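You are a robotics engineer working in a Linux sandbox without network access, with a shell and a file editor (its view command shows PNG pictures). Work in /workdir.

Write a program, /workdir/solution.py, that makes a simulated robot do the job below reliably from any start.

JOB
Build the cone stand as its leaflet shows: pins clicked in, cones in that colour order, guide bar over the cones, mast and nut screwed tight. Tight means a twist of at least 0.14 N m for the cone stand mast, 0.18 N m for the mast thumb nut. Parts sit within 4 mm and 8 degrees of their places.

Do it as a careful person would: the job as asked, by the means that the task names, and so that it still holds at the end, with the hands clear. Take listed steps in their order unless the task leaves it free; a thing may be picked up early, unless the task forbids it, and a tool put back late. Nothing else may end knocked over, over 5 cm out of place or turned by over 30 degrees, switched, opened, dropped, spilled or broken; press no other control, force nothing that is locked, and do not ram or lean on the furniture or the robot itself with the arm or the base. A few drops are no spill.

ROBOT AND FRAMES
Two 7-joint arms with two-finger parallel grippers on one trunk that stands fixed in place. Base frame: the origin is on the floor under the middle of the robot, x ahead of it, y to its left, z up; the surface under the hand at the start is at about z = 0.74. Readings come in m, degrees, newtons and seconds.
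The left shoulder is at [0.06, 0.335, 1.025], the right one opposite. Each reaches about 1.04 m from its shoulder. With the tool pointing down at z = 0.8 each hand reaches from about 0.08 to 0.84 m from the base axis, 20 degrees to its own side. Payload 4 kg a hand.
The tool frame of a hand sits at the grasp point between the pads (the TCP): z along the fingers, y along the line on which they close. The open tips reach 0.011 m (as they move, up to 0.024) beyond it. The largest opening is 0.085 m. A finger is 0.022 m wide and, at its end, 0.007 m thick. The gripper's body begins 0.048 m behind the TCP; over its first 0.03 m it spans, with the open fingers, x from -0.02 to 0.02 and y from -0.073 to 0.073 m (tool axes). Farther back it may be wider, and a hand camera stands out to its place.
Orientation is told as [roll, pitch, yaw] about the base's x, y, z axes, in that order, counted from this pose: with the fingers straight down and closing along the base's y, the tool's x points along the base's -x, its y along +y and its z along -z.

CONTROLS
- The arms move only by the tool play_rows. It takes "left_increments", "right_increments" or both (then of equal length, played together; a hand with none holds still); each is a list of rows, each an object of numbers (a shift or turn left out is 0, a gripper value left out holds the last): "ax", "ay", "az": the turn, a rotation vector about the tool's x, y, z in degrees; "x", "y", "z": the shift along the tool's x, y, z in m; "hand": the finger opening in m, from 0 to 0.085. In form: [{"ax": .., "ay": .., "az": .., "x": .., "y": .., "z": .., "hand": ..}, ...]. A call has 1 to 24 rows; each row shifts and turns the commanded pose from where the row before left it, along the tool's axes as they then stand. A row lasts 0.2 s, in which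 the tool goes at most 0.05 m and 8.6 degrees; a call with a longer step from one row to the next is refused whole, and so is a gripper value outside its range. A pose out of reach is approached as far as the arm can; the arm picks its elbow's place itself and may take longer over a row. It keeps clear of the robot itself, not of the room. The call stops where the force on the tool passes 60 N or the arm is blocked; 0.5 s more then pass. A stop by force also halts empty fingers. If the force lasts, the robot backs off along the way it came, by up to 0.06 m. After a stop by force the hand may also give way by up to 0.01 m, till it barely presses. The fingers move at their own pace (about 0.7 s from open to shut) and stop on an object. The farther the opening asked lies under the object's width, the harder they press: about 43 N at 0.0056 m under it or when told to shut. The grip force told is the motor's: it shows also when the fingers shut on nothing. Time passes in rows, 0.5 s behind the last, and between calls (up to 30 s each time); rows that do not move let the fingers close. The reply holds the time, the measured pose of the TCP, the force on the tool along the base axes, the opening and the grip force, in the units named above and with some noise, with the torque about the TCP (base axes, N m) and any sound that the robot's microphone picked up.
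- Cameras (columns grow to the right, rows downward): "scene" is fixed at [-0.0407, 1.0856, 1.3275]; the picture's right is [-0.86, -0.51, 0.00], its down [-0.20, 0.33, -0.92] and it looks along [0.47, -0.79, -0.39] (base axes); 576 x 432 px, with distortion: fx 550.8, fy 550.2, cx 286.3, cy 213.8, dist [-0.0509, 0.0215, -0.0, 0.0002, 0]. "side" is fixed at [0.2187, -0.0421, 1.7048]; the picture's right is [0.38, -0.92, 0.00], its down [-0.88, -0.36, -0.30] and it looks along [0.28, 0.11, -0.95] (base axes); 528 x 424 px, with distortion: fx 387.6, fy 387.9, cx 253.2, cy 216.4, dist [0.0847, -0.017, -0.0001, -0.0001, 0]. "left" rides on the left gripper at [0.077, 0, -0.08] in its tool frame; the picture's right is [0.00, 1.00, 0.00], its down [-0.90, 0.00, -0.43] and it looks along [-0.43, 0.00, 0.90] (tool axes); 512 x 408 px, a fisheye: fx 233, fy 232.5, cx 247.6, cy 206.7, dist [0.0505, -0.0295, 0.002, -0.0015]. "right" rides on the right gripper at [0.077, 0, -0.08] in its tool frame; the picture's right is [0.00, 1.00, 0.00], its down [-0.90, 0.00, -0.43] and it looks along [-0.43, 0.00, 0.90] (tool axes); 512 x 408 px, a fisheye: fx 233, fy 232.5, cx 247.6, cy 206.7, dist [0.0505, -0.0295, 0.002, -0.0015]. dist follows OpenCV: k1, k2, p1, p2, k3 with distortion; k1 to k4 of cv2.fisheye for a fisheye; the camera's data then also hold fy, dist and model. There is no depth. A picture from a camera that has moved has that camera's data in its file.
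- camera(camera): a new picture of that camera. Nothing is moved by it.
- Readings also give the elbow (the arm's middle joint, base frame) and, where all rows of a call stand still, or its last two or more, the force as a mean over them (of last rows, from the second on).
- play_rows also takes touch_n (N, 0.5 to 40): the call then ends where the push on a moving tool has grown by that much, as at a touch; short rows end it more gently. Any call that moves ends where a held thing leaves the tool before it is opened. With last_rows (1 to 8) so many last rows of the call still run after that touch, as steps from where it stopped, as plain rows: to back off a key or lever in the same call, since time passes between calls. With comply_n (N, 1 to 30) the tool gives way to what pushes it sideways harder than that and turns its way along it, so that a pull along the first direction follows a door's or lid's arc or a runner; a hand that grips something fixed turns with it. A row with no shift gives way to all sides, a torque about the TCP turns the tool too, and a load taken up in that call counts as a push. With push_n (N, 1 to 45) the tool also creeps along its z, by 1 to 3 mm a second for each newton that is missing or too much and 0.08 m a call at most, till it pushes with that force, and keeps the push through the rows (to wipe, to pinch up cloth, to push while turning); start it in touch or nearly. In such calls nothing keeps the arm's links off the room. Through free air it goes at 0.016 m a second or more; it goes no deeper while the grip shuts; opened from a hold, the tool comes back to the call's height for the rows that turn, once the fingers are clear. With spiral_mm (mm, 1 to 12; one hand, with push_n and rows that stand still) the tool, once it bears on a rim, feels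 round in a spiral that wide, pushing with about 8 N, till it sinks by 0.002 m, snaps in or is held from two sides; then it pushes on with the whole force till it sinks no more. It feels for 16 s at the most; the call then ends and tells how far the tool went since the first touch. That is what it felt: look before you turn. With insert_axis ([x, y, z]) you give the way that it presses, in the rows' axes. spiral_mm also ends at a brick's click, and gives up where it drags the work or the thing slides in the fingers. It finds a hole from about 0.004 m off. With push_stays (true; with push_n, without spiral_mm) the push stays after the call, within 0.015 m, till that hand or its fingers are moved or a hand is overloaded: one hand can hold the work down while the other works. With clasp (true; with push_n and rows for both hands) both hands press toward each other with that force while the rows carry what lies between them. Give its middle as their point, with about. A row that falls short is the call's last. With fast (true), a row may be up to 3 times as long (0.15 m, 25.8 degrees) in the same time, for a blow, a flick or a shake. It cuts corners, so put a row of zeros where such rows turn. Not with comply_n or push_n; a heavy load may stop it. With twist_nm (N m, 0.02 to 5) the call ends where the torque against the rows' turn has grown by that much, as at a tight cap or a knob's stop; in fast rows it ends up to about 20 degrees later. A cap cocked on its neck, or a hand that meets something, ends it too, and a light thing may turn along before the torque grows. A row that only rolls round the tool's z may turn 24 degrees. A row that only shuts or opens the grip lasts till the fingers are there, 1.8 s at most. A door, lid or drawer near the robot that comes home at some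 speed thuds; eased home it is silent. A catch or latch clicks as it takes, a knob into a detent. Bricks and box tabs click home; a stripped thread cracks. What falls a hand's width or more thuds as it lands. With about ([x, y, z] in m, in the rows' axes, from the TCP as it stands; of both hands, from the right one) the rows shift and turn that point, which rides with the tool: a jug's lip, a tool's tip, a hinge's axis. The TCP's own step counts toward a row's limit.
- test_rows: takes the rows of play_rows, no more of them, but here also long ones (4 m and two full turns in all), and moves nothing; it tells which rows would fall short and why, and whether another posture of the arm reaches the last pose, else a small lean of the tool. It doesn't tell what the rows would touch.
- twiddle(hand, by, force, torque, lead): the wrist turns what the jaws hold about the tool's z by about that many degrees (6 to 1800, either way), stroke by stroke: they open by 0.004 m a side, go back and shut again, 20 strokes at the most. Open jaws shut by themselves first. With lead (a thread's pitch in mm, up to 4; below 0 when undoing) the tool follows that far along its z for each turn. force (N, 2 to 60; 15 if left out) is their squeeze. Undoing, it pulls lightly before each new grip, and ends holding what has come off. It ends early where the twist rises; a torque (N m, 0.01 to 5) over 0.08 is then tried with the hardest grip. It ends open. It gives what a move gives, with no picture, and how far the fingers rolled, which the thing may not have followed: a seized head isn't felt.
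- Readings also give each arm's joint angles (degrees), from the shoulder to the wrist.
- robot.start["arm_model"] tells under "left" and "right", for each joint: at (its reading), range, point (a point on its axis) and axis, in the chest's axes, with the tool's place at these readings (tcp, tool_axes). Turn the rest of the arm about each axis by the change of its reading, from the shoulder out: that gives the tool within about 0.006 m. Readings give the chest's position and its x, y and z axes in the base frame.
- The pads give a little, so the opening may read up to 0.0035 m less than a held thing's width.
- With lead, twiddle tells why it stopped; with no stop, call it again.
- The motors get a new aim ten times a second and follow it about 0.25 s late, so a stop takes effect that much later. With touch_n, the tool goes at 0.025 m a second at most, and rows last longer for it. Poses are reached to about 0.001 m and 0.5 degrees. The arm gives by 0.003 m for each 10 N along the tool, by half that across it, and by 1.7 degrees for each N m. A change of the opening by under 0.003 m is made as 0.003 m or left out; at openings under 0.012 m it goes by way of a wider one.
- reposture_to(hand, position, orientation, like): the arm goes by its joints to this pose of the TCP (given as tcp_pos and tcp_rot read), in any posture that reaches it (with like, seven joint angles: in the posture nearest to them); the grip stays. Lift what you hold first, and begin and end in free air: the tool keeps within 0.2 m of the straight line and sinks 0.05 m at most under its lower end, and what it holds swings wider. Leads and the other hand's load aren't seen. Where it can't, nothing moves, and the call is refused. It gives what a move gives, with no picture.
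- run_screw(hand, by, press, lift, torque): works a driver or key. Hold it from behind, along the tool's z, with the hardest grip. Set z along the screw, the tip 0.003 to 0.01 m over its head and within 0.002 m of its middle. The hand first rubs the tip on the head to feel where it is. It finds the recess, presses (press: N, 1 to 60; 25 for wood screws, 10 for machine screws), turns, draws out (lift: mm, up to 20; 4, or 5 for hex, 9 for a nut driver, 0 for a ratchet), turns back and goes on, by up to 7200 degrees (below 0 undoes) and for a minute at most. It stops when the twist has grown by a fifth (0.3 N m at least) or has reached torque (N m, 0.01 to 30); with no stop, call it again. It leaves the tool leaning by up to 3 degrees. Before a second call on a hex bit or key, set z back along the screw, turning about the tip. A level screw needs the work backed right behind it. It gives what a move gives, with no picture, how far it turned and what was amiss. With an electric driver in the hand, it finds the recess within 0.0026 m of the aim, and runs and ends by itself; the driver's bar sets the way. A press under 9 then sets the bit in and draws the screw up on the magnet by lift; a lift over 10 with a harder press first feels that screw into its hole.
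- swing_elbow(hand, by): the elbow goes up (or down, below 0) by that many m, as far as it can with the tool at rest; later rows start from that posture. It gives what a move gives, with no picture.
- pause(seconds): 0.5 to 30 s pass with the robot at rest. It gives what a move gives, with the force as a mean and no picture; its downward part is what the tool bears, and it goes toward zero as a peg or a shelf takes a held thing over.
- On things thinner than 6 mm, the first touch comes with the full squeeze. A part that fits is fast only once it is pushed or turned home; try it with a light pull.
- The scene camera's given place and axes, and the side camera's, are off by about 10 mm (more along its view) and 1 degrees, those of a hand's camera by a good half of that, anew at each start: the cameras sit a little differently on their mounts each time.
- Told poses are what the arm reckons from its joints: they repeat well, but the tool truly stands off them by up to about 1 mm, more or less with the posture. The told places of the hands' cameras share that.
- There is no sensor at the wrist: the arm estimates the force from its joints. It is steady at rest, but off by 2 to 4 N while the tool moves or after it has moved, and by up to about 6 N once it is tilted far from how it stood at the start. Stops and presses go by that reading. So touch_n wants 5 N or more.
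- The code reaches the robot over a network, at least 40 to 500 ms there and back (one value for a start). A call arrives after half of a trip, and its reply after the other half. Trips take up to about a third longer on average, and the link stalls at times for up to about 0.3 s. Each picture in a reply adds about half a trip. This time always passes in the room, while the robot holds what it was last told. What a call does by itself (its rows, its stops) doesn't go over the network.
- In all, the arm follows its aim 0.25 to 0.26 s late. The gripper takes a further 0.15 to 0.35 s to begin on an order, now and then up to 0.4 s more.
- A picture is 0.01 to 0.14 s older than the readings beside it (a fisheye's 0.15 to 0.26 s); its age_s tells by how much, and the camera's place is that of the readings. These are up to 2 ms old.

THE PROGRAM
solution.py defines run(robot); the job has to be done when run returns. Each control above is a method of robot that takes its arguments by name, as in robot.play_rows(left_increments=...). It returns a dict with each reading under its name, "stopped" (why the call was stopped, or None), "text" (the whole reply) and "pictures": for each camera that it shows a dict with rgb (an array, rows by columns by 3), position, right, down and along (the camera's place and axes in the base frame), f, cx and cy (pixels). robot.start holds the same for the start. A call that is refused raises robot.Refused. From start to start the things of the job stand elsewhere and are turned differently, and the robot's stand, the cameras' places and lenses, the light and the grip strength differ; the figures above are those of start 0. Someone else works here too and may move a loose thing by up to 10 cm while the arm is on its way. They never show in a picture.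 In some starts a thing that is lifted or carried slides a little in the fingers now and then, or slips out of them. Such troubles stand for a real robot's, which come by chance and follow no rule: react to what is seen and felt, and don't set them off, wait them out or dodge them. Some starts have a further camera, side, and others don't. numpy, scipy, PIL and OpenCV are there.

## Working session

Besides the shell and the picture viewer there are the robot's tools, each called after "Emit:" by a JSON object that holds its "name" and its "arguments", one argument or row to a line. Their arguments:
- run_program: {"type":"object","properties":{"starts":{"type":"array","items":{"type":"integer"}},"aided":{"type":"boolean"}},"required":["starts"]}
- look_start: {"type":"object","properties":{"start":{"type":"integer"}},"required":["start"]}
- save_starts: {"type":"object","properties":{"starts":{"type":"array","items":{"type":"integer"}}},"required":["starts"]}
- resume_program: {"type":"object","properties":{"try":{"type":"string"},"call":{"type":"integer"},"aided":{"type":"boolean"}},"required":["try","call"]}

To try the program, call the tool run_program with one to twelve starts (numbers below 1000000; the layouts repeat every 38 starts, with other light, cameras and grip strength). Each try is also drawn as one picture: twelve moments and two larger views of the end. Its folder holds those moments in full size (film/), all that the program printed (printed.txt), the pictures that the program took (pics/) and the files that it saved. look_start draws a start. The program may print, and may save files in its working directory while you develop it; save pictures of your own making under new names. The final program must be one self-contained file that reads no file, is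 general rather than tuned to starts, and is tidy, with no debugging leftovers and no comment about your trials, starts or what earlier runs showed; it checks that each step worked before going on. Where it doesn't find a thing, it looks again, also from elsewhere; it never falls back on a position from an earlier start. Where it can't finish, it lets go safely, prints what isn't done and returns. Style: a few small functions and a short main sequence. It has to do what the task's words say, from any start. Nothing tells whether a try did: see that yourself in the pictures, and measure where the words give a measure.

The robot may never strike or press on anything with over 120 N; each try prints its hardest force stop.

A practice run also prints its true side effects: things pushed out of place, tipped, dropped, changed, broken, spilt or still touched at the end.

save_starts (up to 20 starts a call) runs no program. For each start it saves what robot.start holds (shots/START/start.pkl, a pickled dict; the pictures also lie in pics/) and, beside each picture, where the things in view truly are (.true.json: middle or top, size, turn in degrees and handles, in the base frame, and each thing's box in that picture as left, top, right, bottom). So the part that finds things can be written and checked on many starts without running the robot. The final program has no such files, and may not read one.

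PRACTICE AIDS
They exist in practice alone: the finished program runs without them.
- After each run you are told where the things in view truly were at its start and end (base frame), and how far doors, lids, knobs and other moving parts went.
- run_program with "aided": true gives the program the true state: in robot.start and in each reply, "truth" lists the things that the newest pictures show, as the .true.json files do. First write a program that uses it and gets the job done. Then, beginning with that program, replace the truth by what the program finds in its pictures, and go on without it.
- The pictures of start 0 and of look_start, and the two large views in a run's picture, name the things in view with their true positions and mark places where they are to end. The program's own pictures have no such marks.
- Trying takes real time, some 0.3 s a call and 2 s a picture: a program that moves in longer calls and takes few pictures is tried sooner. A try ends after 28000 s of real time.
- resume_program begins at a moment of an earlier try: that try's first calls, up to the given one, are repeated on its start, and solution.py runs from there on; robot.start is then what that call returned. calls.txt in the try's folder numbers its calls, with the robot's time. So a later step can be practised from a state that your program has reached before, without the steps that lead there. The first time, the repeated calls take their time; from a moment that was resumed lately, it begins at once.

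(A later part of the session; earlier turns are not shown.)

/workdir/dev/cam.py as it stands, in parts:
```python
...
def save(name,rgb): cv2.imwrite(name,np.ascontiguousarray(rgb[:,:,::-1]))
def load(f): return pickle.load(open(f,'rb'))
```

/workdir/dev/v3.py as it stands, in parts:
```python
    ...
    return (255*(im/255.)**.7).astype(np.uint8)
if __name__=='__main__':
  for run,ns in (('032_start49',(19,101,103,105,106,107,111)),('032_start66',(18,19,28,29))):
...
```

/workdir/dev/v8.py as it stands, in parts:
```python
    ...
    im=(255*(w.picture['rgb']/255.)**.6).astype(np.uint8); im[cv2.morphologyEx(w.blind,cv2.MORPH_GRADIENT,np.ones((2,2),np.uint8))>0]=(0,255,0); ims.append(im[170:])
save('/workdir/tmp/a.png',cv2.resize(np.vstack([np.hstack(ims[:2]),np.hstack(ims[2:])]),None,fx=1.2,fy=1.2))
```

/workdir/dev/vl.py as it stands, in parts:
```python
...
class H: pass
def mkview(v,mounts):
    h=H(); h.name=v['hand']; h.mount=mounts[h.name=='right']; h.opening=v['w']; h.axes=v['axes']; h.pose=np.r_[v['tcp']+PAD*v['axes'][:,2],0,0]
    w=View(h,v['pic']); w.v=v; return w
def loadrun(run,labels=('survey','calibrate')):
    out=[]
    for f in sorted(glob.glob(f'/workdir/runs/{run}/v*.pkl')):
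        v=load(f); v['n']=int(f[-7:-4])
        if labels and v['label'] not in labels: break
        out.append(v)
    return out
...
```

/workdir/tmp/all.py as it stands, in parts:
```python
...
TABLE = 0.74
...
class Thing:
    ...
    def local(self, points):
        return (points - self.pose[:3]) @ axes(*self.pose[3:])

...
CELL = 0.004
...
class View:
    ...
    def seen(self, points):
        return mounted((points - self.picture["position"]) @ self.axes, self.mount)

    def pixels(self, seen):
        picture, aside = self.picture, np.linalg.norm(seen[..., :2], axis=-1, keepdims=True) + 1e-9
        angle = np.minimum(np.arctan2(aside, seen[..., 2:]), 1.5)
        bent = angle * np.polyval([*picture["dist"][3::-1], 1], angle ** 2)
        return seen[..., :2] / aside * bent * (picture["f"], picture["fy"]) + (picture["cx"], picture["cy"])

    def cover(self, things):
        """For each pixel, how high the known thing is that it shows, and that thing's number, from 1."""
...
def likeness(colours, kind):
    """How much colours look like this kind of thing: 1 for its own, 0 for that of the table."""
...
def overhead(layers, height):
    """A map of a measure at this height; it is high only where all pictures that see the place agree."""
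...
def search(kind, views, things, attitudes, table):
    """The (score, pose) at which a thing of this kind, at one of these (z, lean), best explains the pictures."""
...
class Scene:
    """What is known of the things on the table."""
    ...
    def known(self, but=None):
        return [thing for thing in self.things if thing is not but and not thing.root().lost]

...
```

Emit:
{"name": "run_program", "arguments": {
  "starts": [82,83,84,85,86],
  "aided": true
}}

```text
start 82: the program ran to its end; ended at 577 s after 371 calls; force stops 0; side effects: none; picture: runs/035_start82/film.png
truly, at the start (base frame, m): cone stand base middle [0.7, 0.129, 0.748], turned 56.0 degrees; cone holder middle [0.767, -0.238, 0.762], turned -2.0 degrees; hemming thread cone middle [0.492, -0.139, 0.789], turned 173.0 degrees; cone holder middle [0.762, -0.136, 0.762], turned 41.0 degrees; hemming thread cone middle [0.458, -0.31, 0.789], turned -11.0 degrees; cone holder middle [0.619, -0.15, 0.762], turned 105.0 degrees; hemming thread cone middle [0.47, 0.043, 0.789], turned 50.0 degrees; thread guide bar middle [0.474, 0.202, 0.746], turned 144.0 degrees; cone stand mast middle [0.749, -0.029, 0.869], turned -84.0 degrees; spool pin middle [0.605, -0.043, 0.796], turned -84.0 degrees; spool pin middle [0.65, -0.039, 0.796], turned -84.0 degrees; spool pin middle [0.695, -0.034, 0.796], turned -84.0 degrees; mast thumb nut middle [0.456, -0.059, 0.747], turned 21.0 degrees; quilt block frame middle [0.645, 0.385, 0.749], turned -90.0 degrees; pin block middle [0.68, -0.036, 0.753], turned -84.0 degrees; square patch middle [0.545, 0.535, 0.753], turned -90.0 degrees
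truly, at the end (base frame, m): cone stand base middle [0.7, 0.129, 0.748], turned 56.0 degrees; cone holder middle [0.767, -0.238, 0.762], turned -2.0 degrees; hemming thread cone middle [0.492, -0.139, 0.789], turned 173.0 degrees; cone holder middle [0.762, -0.136, 0.762], turned 41.0 degrees; hemming thread cone middle [0.699, 0.177, 0.776], turned 23.0 degrees; cone holder middle [0.785, 0.072, 0.758], turned 69.0 degrees; hemming thread cone middle [0.47, 0.043, 0.789], turned 50.0 degrees; thread guide bar middle [0.525, 0.169, 0.746], turned 111.0 degrees; cone stand mast middle [0.604, 0.029, 0.76], turned -13.0 degrees; spool pin middle [0.744, 0.021, 0.746], turned 136.0 degrees; spool pin middle [0.65, -0.039, 0.796], turned -84.0 degrees; spool pin middle [0.695, -0.034, 0.796], turned -84.0 degrees; mast thumb nut middle [0.491, 0.007, 0.747], turned -32.0 degrees; pin block middle [0.68, -0.036, 0.753], turned -84.0 degrees; square patch middle [0.545, 0.535, 0.753], turned -90.0 degrees; strip patch middle [0.575, 0.6, 0.753], turned -90.0 degrees

start 83: the program ran to its end; ended at 599 s after 375 calls; force stops 0; side effects: none; picture: runs/035_start83/film.png
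truly, at the start (base frame, m): cone stand base middle [0.593, 0.172, 0.748], turned 5.0 degrees; cone holder middle [0.502, -0.23, 0.762], turned 7.0 degrees; hemming thread cone middle [0.373, -0.101, 0.789], turned 108.0 degrees; cone holder middle [0.811, -0.276, 0.762], turned 142.0 degrees; hemming thread cone middle [0.528, -0.13, 0.789], turned 118.0 degrees; cone holder middle [0.662, -0.127, 0.762], turned -84.0 degrees; hemming thread cone middle [0.674, -0.215, 0.789], turned -91.0 degrees; thread guide bar middle [0.375, 0.162, 0.746], turned 127.0 degrees; cone stand mast middle [0.653, -0.025, 0.869], turned -88.0 degrees; spool pin middle [0.508, -0.031, 0.796], turned -88.0 degrees; spool pin middle [0.553, -0.029, 0.796], turned -88.0 degrees; spool pin middle [0.598, -0.027, 0.796], turned -88.0 degrees; mast thumb nut middle [0.407, -0.173, 0.747], turned -171.0 degrees; pin block middle [0.583, -0.028, 0.753], turned -88.0 degrees; quilt block frame middle [0.595, 0.385, 0.749], turned -90.0 degrees
truly, at the end (base frame, m): cone stand base middle [0.593, 0.172, 0.748], turned 5.0 degrees; cone holder middle [0.519, -0.18, 0.762], turned -33.0 degrees; hemming thread cone middle [0.379, -0.018, 0.76], turned 39.0 degrees; cone holder middle [0.811, -0.276, 0.762], turned 142.0 degrees; hemming thread cone middle [0.528, -0.127, 0.789], turned 117.0 degrees; cone holder middle [0.662, -0.127, 0.762], turned -84.0 degrees; hemming thread cone middle [0.674, -0.215, 0.789], turned -91.0 degrees; thread guide bar middle [0.365, 0.147, 0.746], turned 103.0 degrees; cone stand mast middle [0.504, 0.09, 0.76], turned -52.0 degrees; spool pin middle [0.67, 0.067, 0.746], turned 175.0 degrees; spool pin middle [0.553, -0.029, 0.796], turned -88.0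 degrees; spool pin middle [0.598, -0.027, 0.796], turned -88.0 degrees; mast thumb nut middle [0.38, -0.114, 0.747], turned -172.0 degrees; pin block middle [0.583, -0.028, 0.753], turned -88.0 degrees; square patch middle [0.495, 0.535, 0.753], turned -90.0 degrees; strip patch middle [0.525, 0.6, 0.753], turned -90.0 degrees

start 84: the program ran to its end; ended at 579 s after 368 calls; force stops 0; side effects: none; picture: runs/035_start84/film.png
truly, at the start (base frame, m): cone stand base middle [0.64, 0.302, 0.748], turned -91.0 degrees; cone holder middle [0.704, -0.085, 0.762], turned -80.0 degrees; hemming thread cone middle [0.431, 0.203, 0.789], turned -83.0 degrees; cone holder middle [0.443, 0.09, 0.762], turned 81.0 degrees; hemming thread cone middle [0.552, 0.009, 0.789], turned -160.0 degrees; cone holder middle [0.657, 0.001, 0.762], turned -67.0 degrees; hemming thread cone middle [0.437, -0.131, 0.789], turned -173.0 degrees; thread guide bar middle [0.462, 0.332, 0.746], turned -140.0 degrees; cone stand mast middle [0.685, 0.108, 0.869], turned -91.0 degrees; spool pin middle [0.54, 0.11, 0.796], turned -91.0 degrees; spool pin middle [0.585, 0.109, 0.796], turned -91.0 degrees; spool pin middle [0.63, 0.109, 0.796], turned -91.0 degrees; mast thumb nut middle [0.739, 0.169, 0.747], turned 178.0 degrees; quilt block frame middle [0.595, 0.535, 0.749], turned -90.0 degrees; square patch middle [0.495, 0.685, 0.753], turned -90.0 degrees; strip patch middle [0.645, 0.685, 0.753], turned -90.0 degrees
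truly, at the end (base frame, m): cone stand base middle [0.64, 0.302, 0.748], turned -91.0 degrees; cone holder middle [0.704, -0.085, 0.762], turned -80.0 degrees; hemming thread cone middle [0.427, 0.204, 0.789], turned -85.0 degrees; cone holder middle [0.495, 0.199, 0.758], turned -93.0 degrees; hemming thread cone middle [0.536, 0.166, 0.76], turned -34.0 degrees; cone holder middle [0.657, 0.001, 0.762], turned -67.0 degrees; hemming thread cone middle [0.437, -0.131, 0.789], turned -173.0 degrees; thread guide bar middle [0.628, 0.291, 0.762], turned -119.0 degrees; cone stand mast middle [0.775, 0.332, 0.751], turned -14.0 degrees; spool pin middle [0.458, 0.222, 0.746], turned -177.0 degrees; spool pin middle [0.585, 0.109, 0.796], turned -91.0 degrees; spool pin middle [0.63, 0.109, 0.796], turned -91.0 degrees; mast thumb nut middle [0.66, 0.351, 0.763], turned 165.0 degrees; pin block middle [0.615, 0.109, 0.753], turned -91.0 degrees; cone stand leaflet middle [0.878, 0.143, 0.873], turned -90.0 degrees; square patch middle [0.495, 0.685, 0.753], turned -90.0 degrees

start 85: the program ran to its end; ended at 625 s after 377 calls; force stops 0; side effects: none; picture: runs/035_start85/film.png
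truly, at the start (base frame, m): cone stand base middle [0.593, 0.228, 0.748], turned -67.0 degrees; cone holder middle [0.52, -0.185, 0.762], turned -12.0 degrees; hemming thread cone middle [0.569, -0.091, 0.789], turned 93.0 degrees; cone holder middle [0.65, -0.043, 0.762], turned -41.0 degrees; hemming thread cone middle [0.705, -0.19, 0.789], turned -80.0 degrees; cone holder middle [0.617, -0.222, 0.762], turned 115.0 degrees; hemming thread cone middle [0.424, 0.005, 0.789], turned -1.0 degrees; thread guide bar middle [0.378, 0.206, 0.746], turned 101.0 degrees; cone stand mast middle [0.723, 0.062, 0.869], turned -89.0 degrees; spool pin middle [0.578, 0.06, 0.796], turned -89.0 degrees; spool pin middle [0.623, 0.06, 0.796], turned -89.0 degrees; spool pin middle [0.668, 0.061, 0.796], turned -89.0 degrees; mast thumb nut middle [0.41, -0.087, 0.747], turned -116.0 degrees; pin block middle [0.653, 0.061, 0.753], turned -89.0 degrees; quilt block frame middle [0.595, 0.485, 0.749], turned -90.0 degrees
truly, at the end (base frame, m): cone stand base middle [0.593, 0.228, 0.748], turned -67.0 degrees; cone holder middle [0.52, -0.185, 0.762], turned -12.0 degrees; hemming thread cone middle [0.569, -0.091, 0.789], turned 93.0 degrees; cone holder middle [0.622, 0.262, 0.774], turned -115.0 degrees; hemming thread cone middle [0.705, -0.19, 0.789], turned -80.0 degrees; cone holder middle [0.617, -0.222, 0.762], turned 115.0 degrees; hemming thread cone middle [0.476, 0.133, 0.76], turned 109.0 degrees; thread guide bar middle [0.47, 0.239, 0.752], turned -165.0 degrees; cone stand mast middle [0.606, 0.188, 0.763], turned -137.0 degrees; spool pin middle [0.611, 0.096, 0.746], turned 73.0 degrees; spool pin middle [0.623, 0.058, 0.796], turned -88.0 degrees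; spool pin middle [0.668, 0.06, 0.796], turned -88.0 degrees; mast thumb nut middle [0.569, 0.095, 0.752], turned 161.0 degrees; pin block middle [0.653, 0.059, 0.753], turned -88.0 degrees; cone stand leaflet middle [0.866, 0.081, 0.873], turned -89.0 degrees; square patch middle [0.495, 0.635, 0.753], turned -90.0 degrees

start 86: the program ran to its end; ended at 617 s after 378 calls; force stops 0; side effects: none; picture: runs/035_start86/film.png
truly, at the start (base frame, m): cone stand base middle [0.645, 0.186, 0.748], turned -83.0 degrees; cone holder middle [0.419, -0.075, 0.762], turned 98.0 degrees; hemming thread cone middle [0.713, -0.229, 0.789], turned -49.0 degrees; cone holder middle [0.605, -0.2, 0.762], turned -57.0 degrees; hemming thread cone middle [0.538, -0.106, 0.789], turned -160.0 degrees; cone holder middle [0.692, -0.073, 0.762], turned -161.0 degrees; hemming thread cone middle [0.42, -0.251, 0.789], turned -8.0 degrees; thread guide bar middle [0.388, 0.248, 0.746], turned -25.0 degrees; cone stand mast middle [0.625, 0.008, 0.869], turned -90.0 degrees; spool pin middle [0.48, 0.009, 0.796], turned -90.0 degrees; spool pin middle [0.525, 0.009, 0.796], turned -90.0 degrees; spool pin middle [0.57, 0.009, 0.796], turned -90.0 degrees; mast thumb nut middle [0.536, 0.268, 0.747], turned 111.0 degrees; quilt block frame middle [0.595, 0.435, 0.749], turned -90.0 degrees; square patch middle [0.495, 0.585, 0.753], turned -90.0 degrees; strip patch middle [0.645, 0.585, 0.753], turned -90.0 degrees
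truly, at the end (base frame, m): cone stand base middle [0.645, 0.186, 0.748], turned -83.0 degrees; cone holder middle [0.237, 0.056, 0.762], turned -124.0 degrees; hemming thread cone middle [0.713, -0.229, 0.789], turned -49.0 degrees; cone holder middle [0.605, -0.2, 0.762], turned -57.0 degrees; hemming thread cone middle [0.538, -0.106, 0.789], turned -160.0 degrees; cone holder middle [0.692, -0.073, 0.762], turned -161.0 degrees; hemming thread cone middle [0.496, 0.172, 0.76], turned 27.0 degrees; thread guide bar middle [0.598, 0.222, 0.762], turned -50.0 degrees; cone stand mast middle [0.497, 0.035, 0.77], turned 48.0 degrees; spool pin middle [0.587, 0.109, 0.746], turned 9.0 degrees; spool pin middle [0.439, -0.004, 0.762], turned 120.0 degrees; spool pin middle [0.57, 0.009, 0.796], turned -90.0 degrees; mast thumb nut middle [0.537, 0.269, 0.747], turned 112.0 degrees; pin block middle [0.555, 0.009, 0.753], turned -90.0 degrees; square patch middle [0.495, 0.585, 0.753], turned -90.0 degrees; strip patch middle [0.525, 0.65, 0.753], turned -90.0 degrees
```

```bash
cd /workdir && grep -E "DROP|FELL|SETBACK" runs/035*/log.txt | sed 's/runs.035_start//; s/.log.txt//' | cut -c1-150
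```

```text
82:[135] DROP mast 3 5
82:[154] DROP pin 3 4
82:[174] DROP holder 5 10
82:[197] DROP teal 13 15
82:[223] DROP bar 2 12
82:[242] DROP nut 1 10
82:[293] FELL cone [0.699, 0.177, 0.776] 96 23.0 v 52 base [0.04  0.027 0.036]
82:[336] FELL holder [0.785, 0.072, 0.758] 110 69.0 v 60 base [ 0.001 -0.103  0.018]
82:[379] FELL bar [0.525, 0.169, 0.746] 0 111.0 v 68 base [-0.065  0.166  0.006]
82:[421] FELL mast [0.604, 0.029, 0.76] 97 -13.0 v 76 base [-0.136  0.023  0.02 ]
82:[467] FELL pin [0.744, 0.021, 0.746] 90 136.0 v 84 base [-0.064 -0.098  0.006]
82:[512] FELL nut [0.491, 0.007, 0.747] 180 -32.0 v 92 base [-0.218  0.104  0.007]
83:[159] DROP mast 4 7
83:[179] DROP pin 2 5
83:[200] DROP holder 3 13
83:[220] DROP orange 1 10
83:[240] DROP bar 2 16
83:[257] SETBACK nut the nut has been moved
83:[313] FELL holder [0.519, -0.18, 0.762] 0 -33.0 v 50 base [-0.101 -0.345  0.022]
83:[348] FELL cone [0.379, -0.018, 0.76] 96 39.0 v 58 base [-0.228 -0.172  0.02 ]
83:[408] FELL bar [0.365, 0.147, 0.746] 0 103.0 v 66 base [-0.229 -0.007  0.006]
83:[452] FELL mast [0.504, 0.09, 0.76] 97 -52.0 v 74 base [-0.095 -0.075  0.02 ]
83:[499] FELL pin [0.67, 0.067, 0.746] 90 175.0 v 82 base [ 0.069 -0.111  0.006]
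83:[543] FELL nut [0.38, -0.114, 0.747] 0 -172.0 v 90 base [-0.234 -0.268  0.007]
84:[136] DROP mast 2 5
84:[157] DROP pin 0 5
84:[176] DROP holder 1 6
84:[196] DROP teal 5 8
84:[215] DROP bar 5 8
84:[234] DROP nut 6 7
84:[285] FELL holder [0.495, 0.199, 0.758] 110 -93.0 v 52 base [ 0.105 -0.142  0.018]
84:[339] FELL cone [0.536, 0.166, 0.76] 96 -34.0 v 60 base [ 0.137 -0.1    0.02 ]
84:[384] FELL bar [0.628, 0.291, 0.762] 0 -119.0 v 68 base [ 0.01  -0.012  0.022]
84:[431] FELL mast [0.775, 0.332, 0.751] 91 -14.0 v 76 base [-0.035  0.134  0.011]
84:[481] FELL pin [0.458, 0.222, 0.746] 90 -177.0 v 84 base [ 0.083 -0.18   0.006]
84:[532] FELL nut [0.66, 0.351, 0.763] 0 165.0 v 92 base [-0.051  0.019  0.023]
85:[134] DROP mast 1 6
85:[156] DROP pin 1 3
85:[175] DROP holder 8 11
85:[202] DROP pink 3 6
85:[228] DROP bar 10 25
85:[252] DROP nut 5 12
85:[319] FELL holder [0.622, 0.262, 0.774] 110 -115.0 v 52 base [-0.02   0.041  0.034]
85:[371] FELL cone [0.476, 0.133, 0.76] 96 109.0 v 60 base [ 0.04  -0.144  0.02 ]
85:[432] FELL bar [0.47, 0.239, 0.752] 11 -165.0 v 68 base [-0.059 -0.108  0.012]
85:[484] FELL mast [0.606, 0.188, 0.763] 88 -137.0 v 76 base [ 0.042 -0.003  0.023]
85:[530] FELL pin [0.611, 0.096, 0.746] 90 73.0 v 84 base [ 0.128 -0.035  0.006]
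85:[581] FELL nut [0.569, 0.095, 0.752] 47 161.0 v 92 base [ 0.112 -0.074  0.012]
86:[133] DROP mast 3 5
86:[153] DROP pin 0 8
86:[173] DROP holder 4 10
86:[195] DROP pink 7 15
86:[218] DROP bar 5 10
86:[237] SETBACK nut the fingers met something at the nut
86:[302] FELL holder [0.237, 0.056, 0.762] 0 -124.0 v 50 base [ 0.077 -0.421  0.022]
86:[357] FELL cone [0.496, 0.172, 0.76] 96 27.0 v 58 base [-0.005 -0.15   0.02 ]
86:[403] FELL bar [0.598, 0.222, 0.762] 1 -50.0 v 66 base [-0.042 -0.042  0.022]
86:[455] FELL mast [0.497, 0.035, 0.77] 80 48.0 v 74 base [ 0.131 -0.166  0.03 ]
86:[504] FELL pin [0.587, 0.109, 0.746] 90 9.0 v 82 base [ 0.069 -0.067  0.006]
86:[550] FELL pin [0.439, -0.004, 0.762] 116 120.0 v 90 base [ 0.162 -0.228  0.022]
```

```bash
cd /workdir && cat > dev/fell.py <<'E'
from vl import *
import re
def cases(pat='035*'):
    for d in sorted(glob.glob('/workdir/runs/'+pat)):
        for l in open(d+'/log.txt'):
            m=re.search(r'FELL (\w+) \[(.*?)\] (\d+) (\S+) v (\d+)',l)
            if m: yield d,m[1],np.array(eval(m[2])),int(m[3]),float(m[4]),int(m[5])
if __name__=='__main__':
    ims=[]
    for d,k,c,t,y,n in cases():
        best=None
        for i in range(n,n+8):
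            try: v=load(f'{d}/v{i:03d}.pkl')
            except: break
            w=mkview(v,v['mounts']); px=w.pixels(w.seen(c)); s=np.hypot(*(px-(250,150)))
            if best is None or s<best[0]: best=s,w,px
        _,w,px=best; h=110 if k=='mast' else 70
        im=np.pad((255*(w.picture['rgb']/255.)**.75).astype(np.uint8),((h,h),(h,h),(0,0))); u,r=px.astype(int); im=cv2.resize(im[r:r+2*h,u:u+2*h],(220,220),interpolation=cv2.INTER_CUBIC)
        cv2.putText(im,f'{d[-2:]} {k} t{t}',(3,14),0,0.5,(255,255,0),1); ims.append((k,im))
    ims=[i for k,i in sorted(ims,key=lambda a:a[0])]
    while len(ims)%6: ims.append(ims[0]*0)
    save('/workdir/tmp/a.png',np.vstack([np.hstack(ims[i:i+6]) for i in range(0,len(ims),6)]))
E
cd dev && python fell.py
```

```text
Traceback (most recent call last):
  File "/workdir/dev/fell.py", line 15, in <module>
    w=mkview(v,v['mounts']); px=w.pixels(w.seen(c)); s=np.hypot(*(px-(250,150)))
  File "/workdir/dev/vl.py", line 10, in mkview
    w=View(h,v['pic']); w.v=v; return w
  File "<string>", line 350, in __init__
  File "<string>", line 364, in balanced
  File "<string>", line 375, in seen
  File "<string>", line 337, in mounted
ValueError: shape mismatch: objects cannot be broadcast to a single shape.  Mismatch is between arg 0 with shape (0, 2) and arg 1 with shape (5200,).
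```

View /workdir/tmp/a.png

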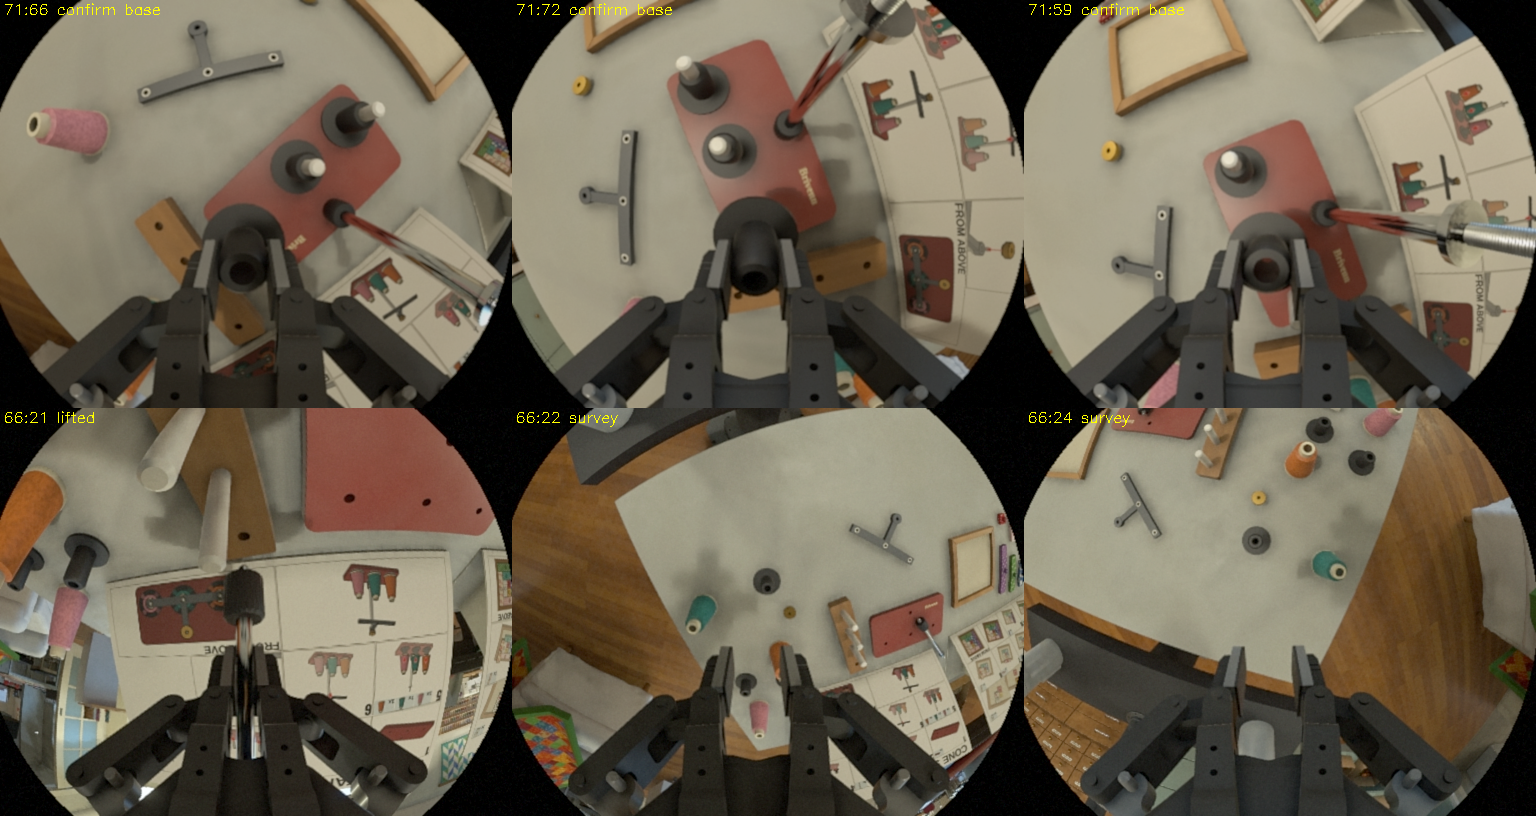

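```bash
cd /workdir/dev && sed -i "s/mounts\[h.name=='right'\]/mounts[int(h.name=='right')]/" vl.py && python fell.py && echo ok
```

```text
ok
```

View /workdir/tmp/a.png

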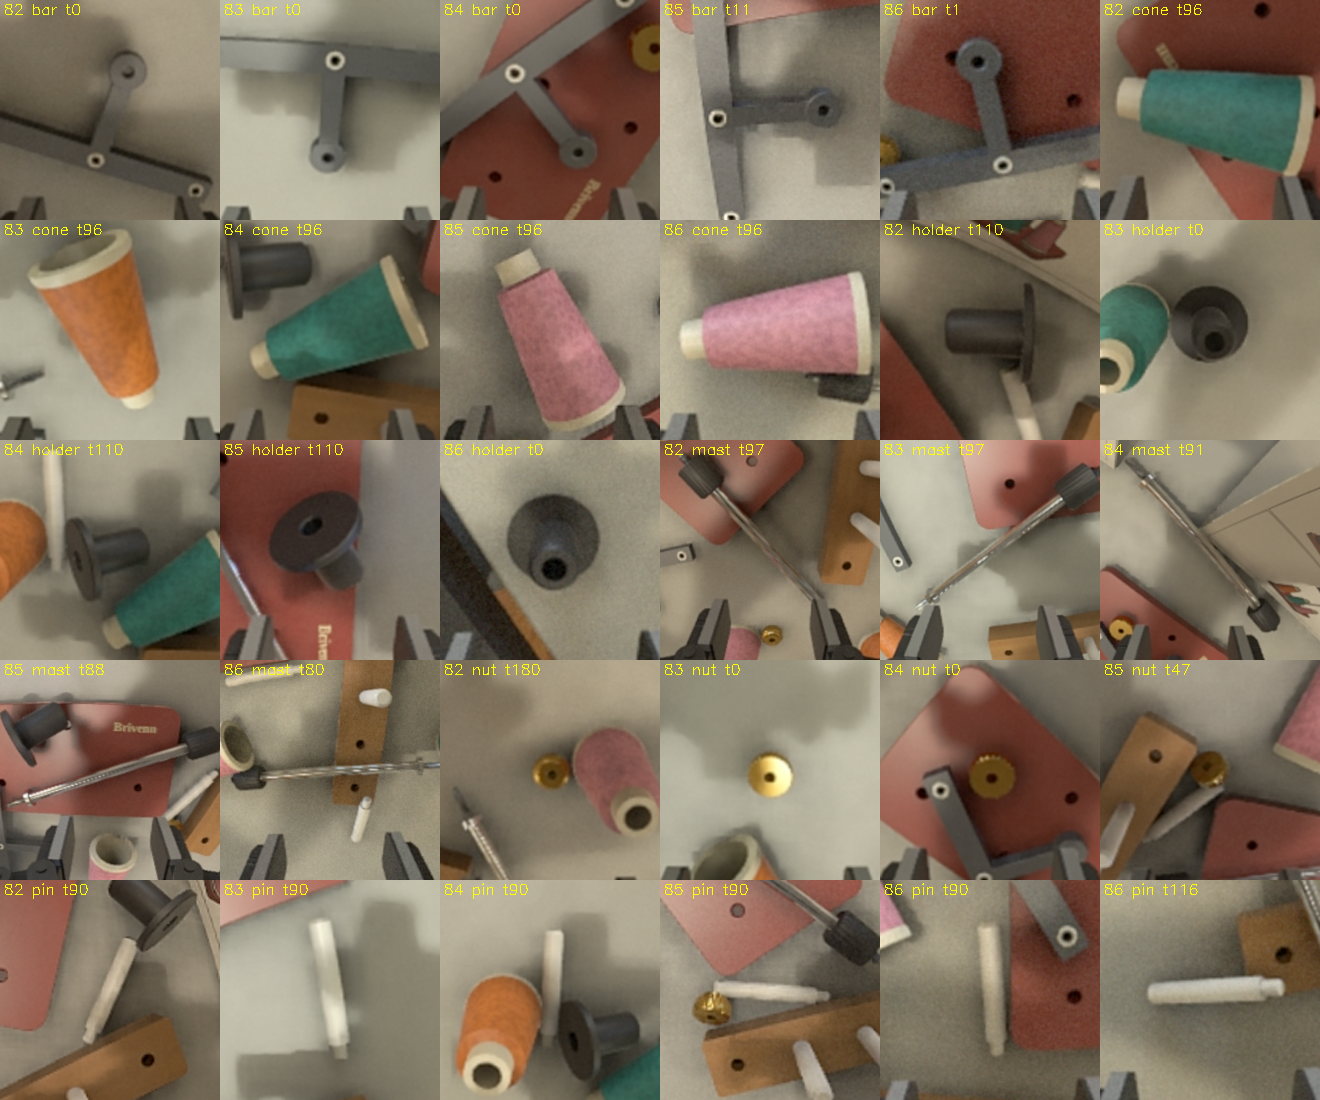

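```bash
cd /workdir/dev && cat >> vl.py <<'E'
def restore(v):
    """Scene as believed at recorded view v."""
    hs=[H(),H()]
    for h,m in zip(hs,v['mounts']): h.mount=m.copy()
    S=Scene(None,hs)
    for t,(k,p,seat),lost in zip(S.things,v['things'],v['lost']):
        t.pose=p.copy(); t.lost=lost; t.home=p.copy()
        if not seat: t.seat=None
        elif seat=='base': t.seat=(S.base,tuple(np.r_[S.base.local(p[:3]),-90]))
    return S
def recorded(run,label,first=0,count=10):
    out=[]
    for f in sorted(glob.glob(f'/workdir/runs/{run}/v*.pkl'))[first:]:
        v=load(f); v['n']=int(f[-7:-4])
        if v['label']==label: out.append(v)
        elif out: break
        if len(out)==count: break
    return out
E
cat > m1.py <<'E'
from vl import *
ims=[]
for run,lab,first in [('035_start82','resurvey',0),('035_start84','resurvey',0),('035_start85','resurvey',0),('035_start86','resurvey',0),('034_start66','survey',22)]:
    vs=recorded(run,lab,first); S=restore(vs[0]); V=[mkview(v,S.mounts) for v in vs]
    c=[t['centre'] for v in vs for t in v['truth'] if 'stand mast' in t['name']][0]
    covers=[w.cover(S.known())[...,0] for w in V]; col=[]
    def ridge(w):
        b=w.colours[...,2].astype(np.float32); return np.clip((cv2.morphologyEx(b,cv2.MORPH_CLOSE,np.ones((11,11)))-cv2.erode(b,np.ones((3,3))))/0.7,0,1)
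    def texture(w):
        b=w.colours[...,2].astype(np.float32); return np.clip(cv2.GaussianBlur(abs(cv2.Laplacian(b,-1,ksize=3)),(0,0),1.2)/0.9,0,1)
    for f in (lambda w:likeness(w.colours,'holder'),ridge,texture):
        L=[(w,f(w),cv) for w,cv in zip(V,covers)]
        m=np.max([overhead(L,TABLE+h) for h in np.arange(.004,.045,.004)],axis=0)
        i,j=int((c[0]-.15)/CELL),int((c[1]+.6)/CELL); m=np.pad(m,45)[i:i+90,j:j+90]
        col.append(cv2.resize((255*m).astype(np.uint8),None,fx=3,fy=3))
    ims.append(np.vstack(col))
save('/workdir/tmp/a.png',np.dstack([np.hstack(ims)]*3))
E
time python m1.py
```

```text
real	0m15.403s
user	0m15.232s
sys	0m0.225s
```

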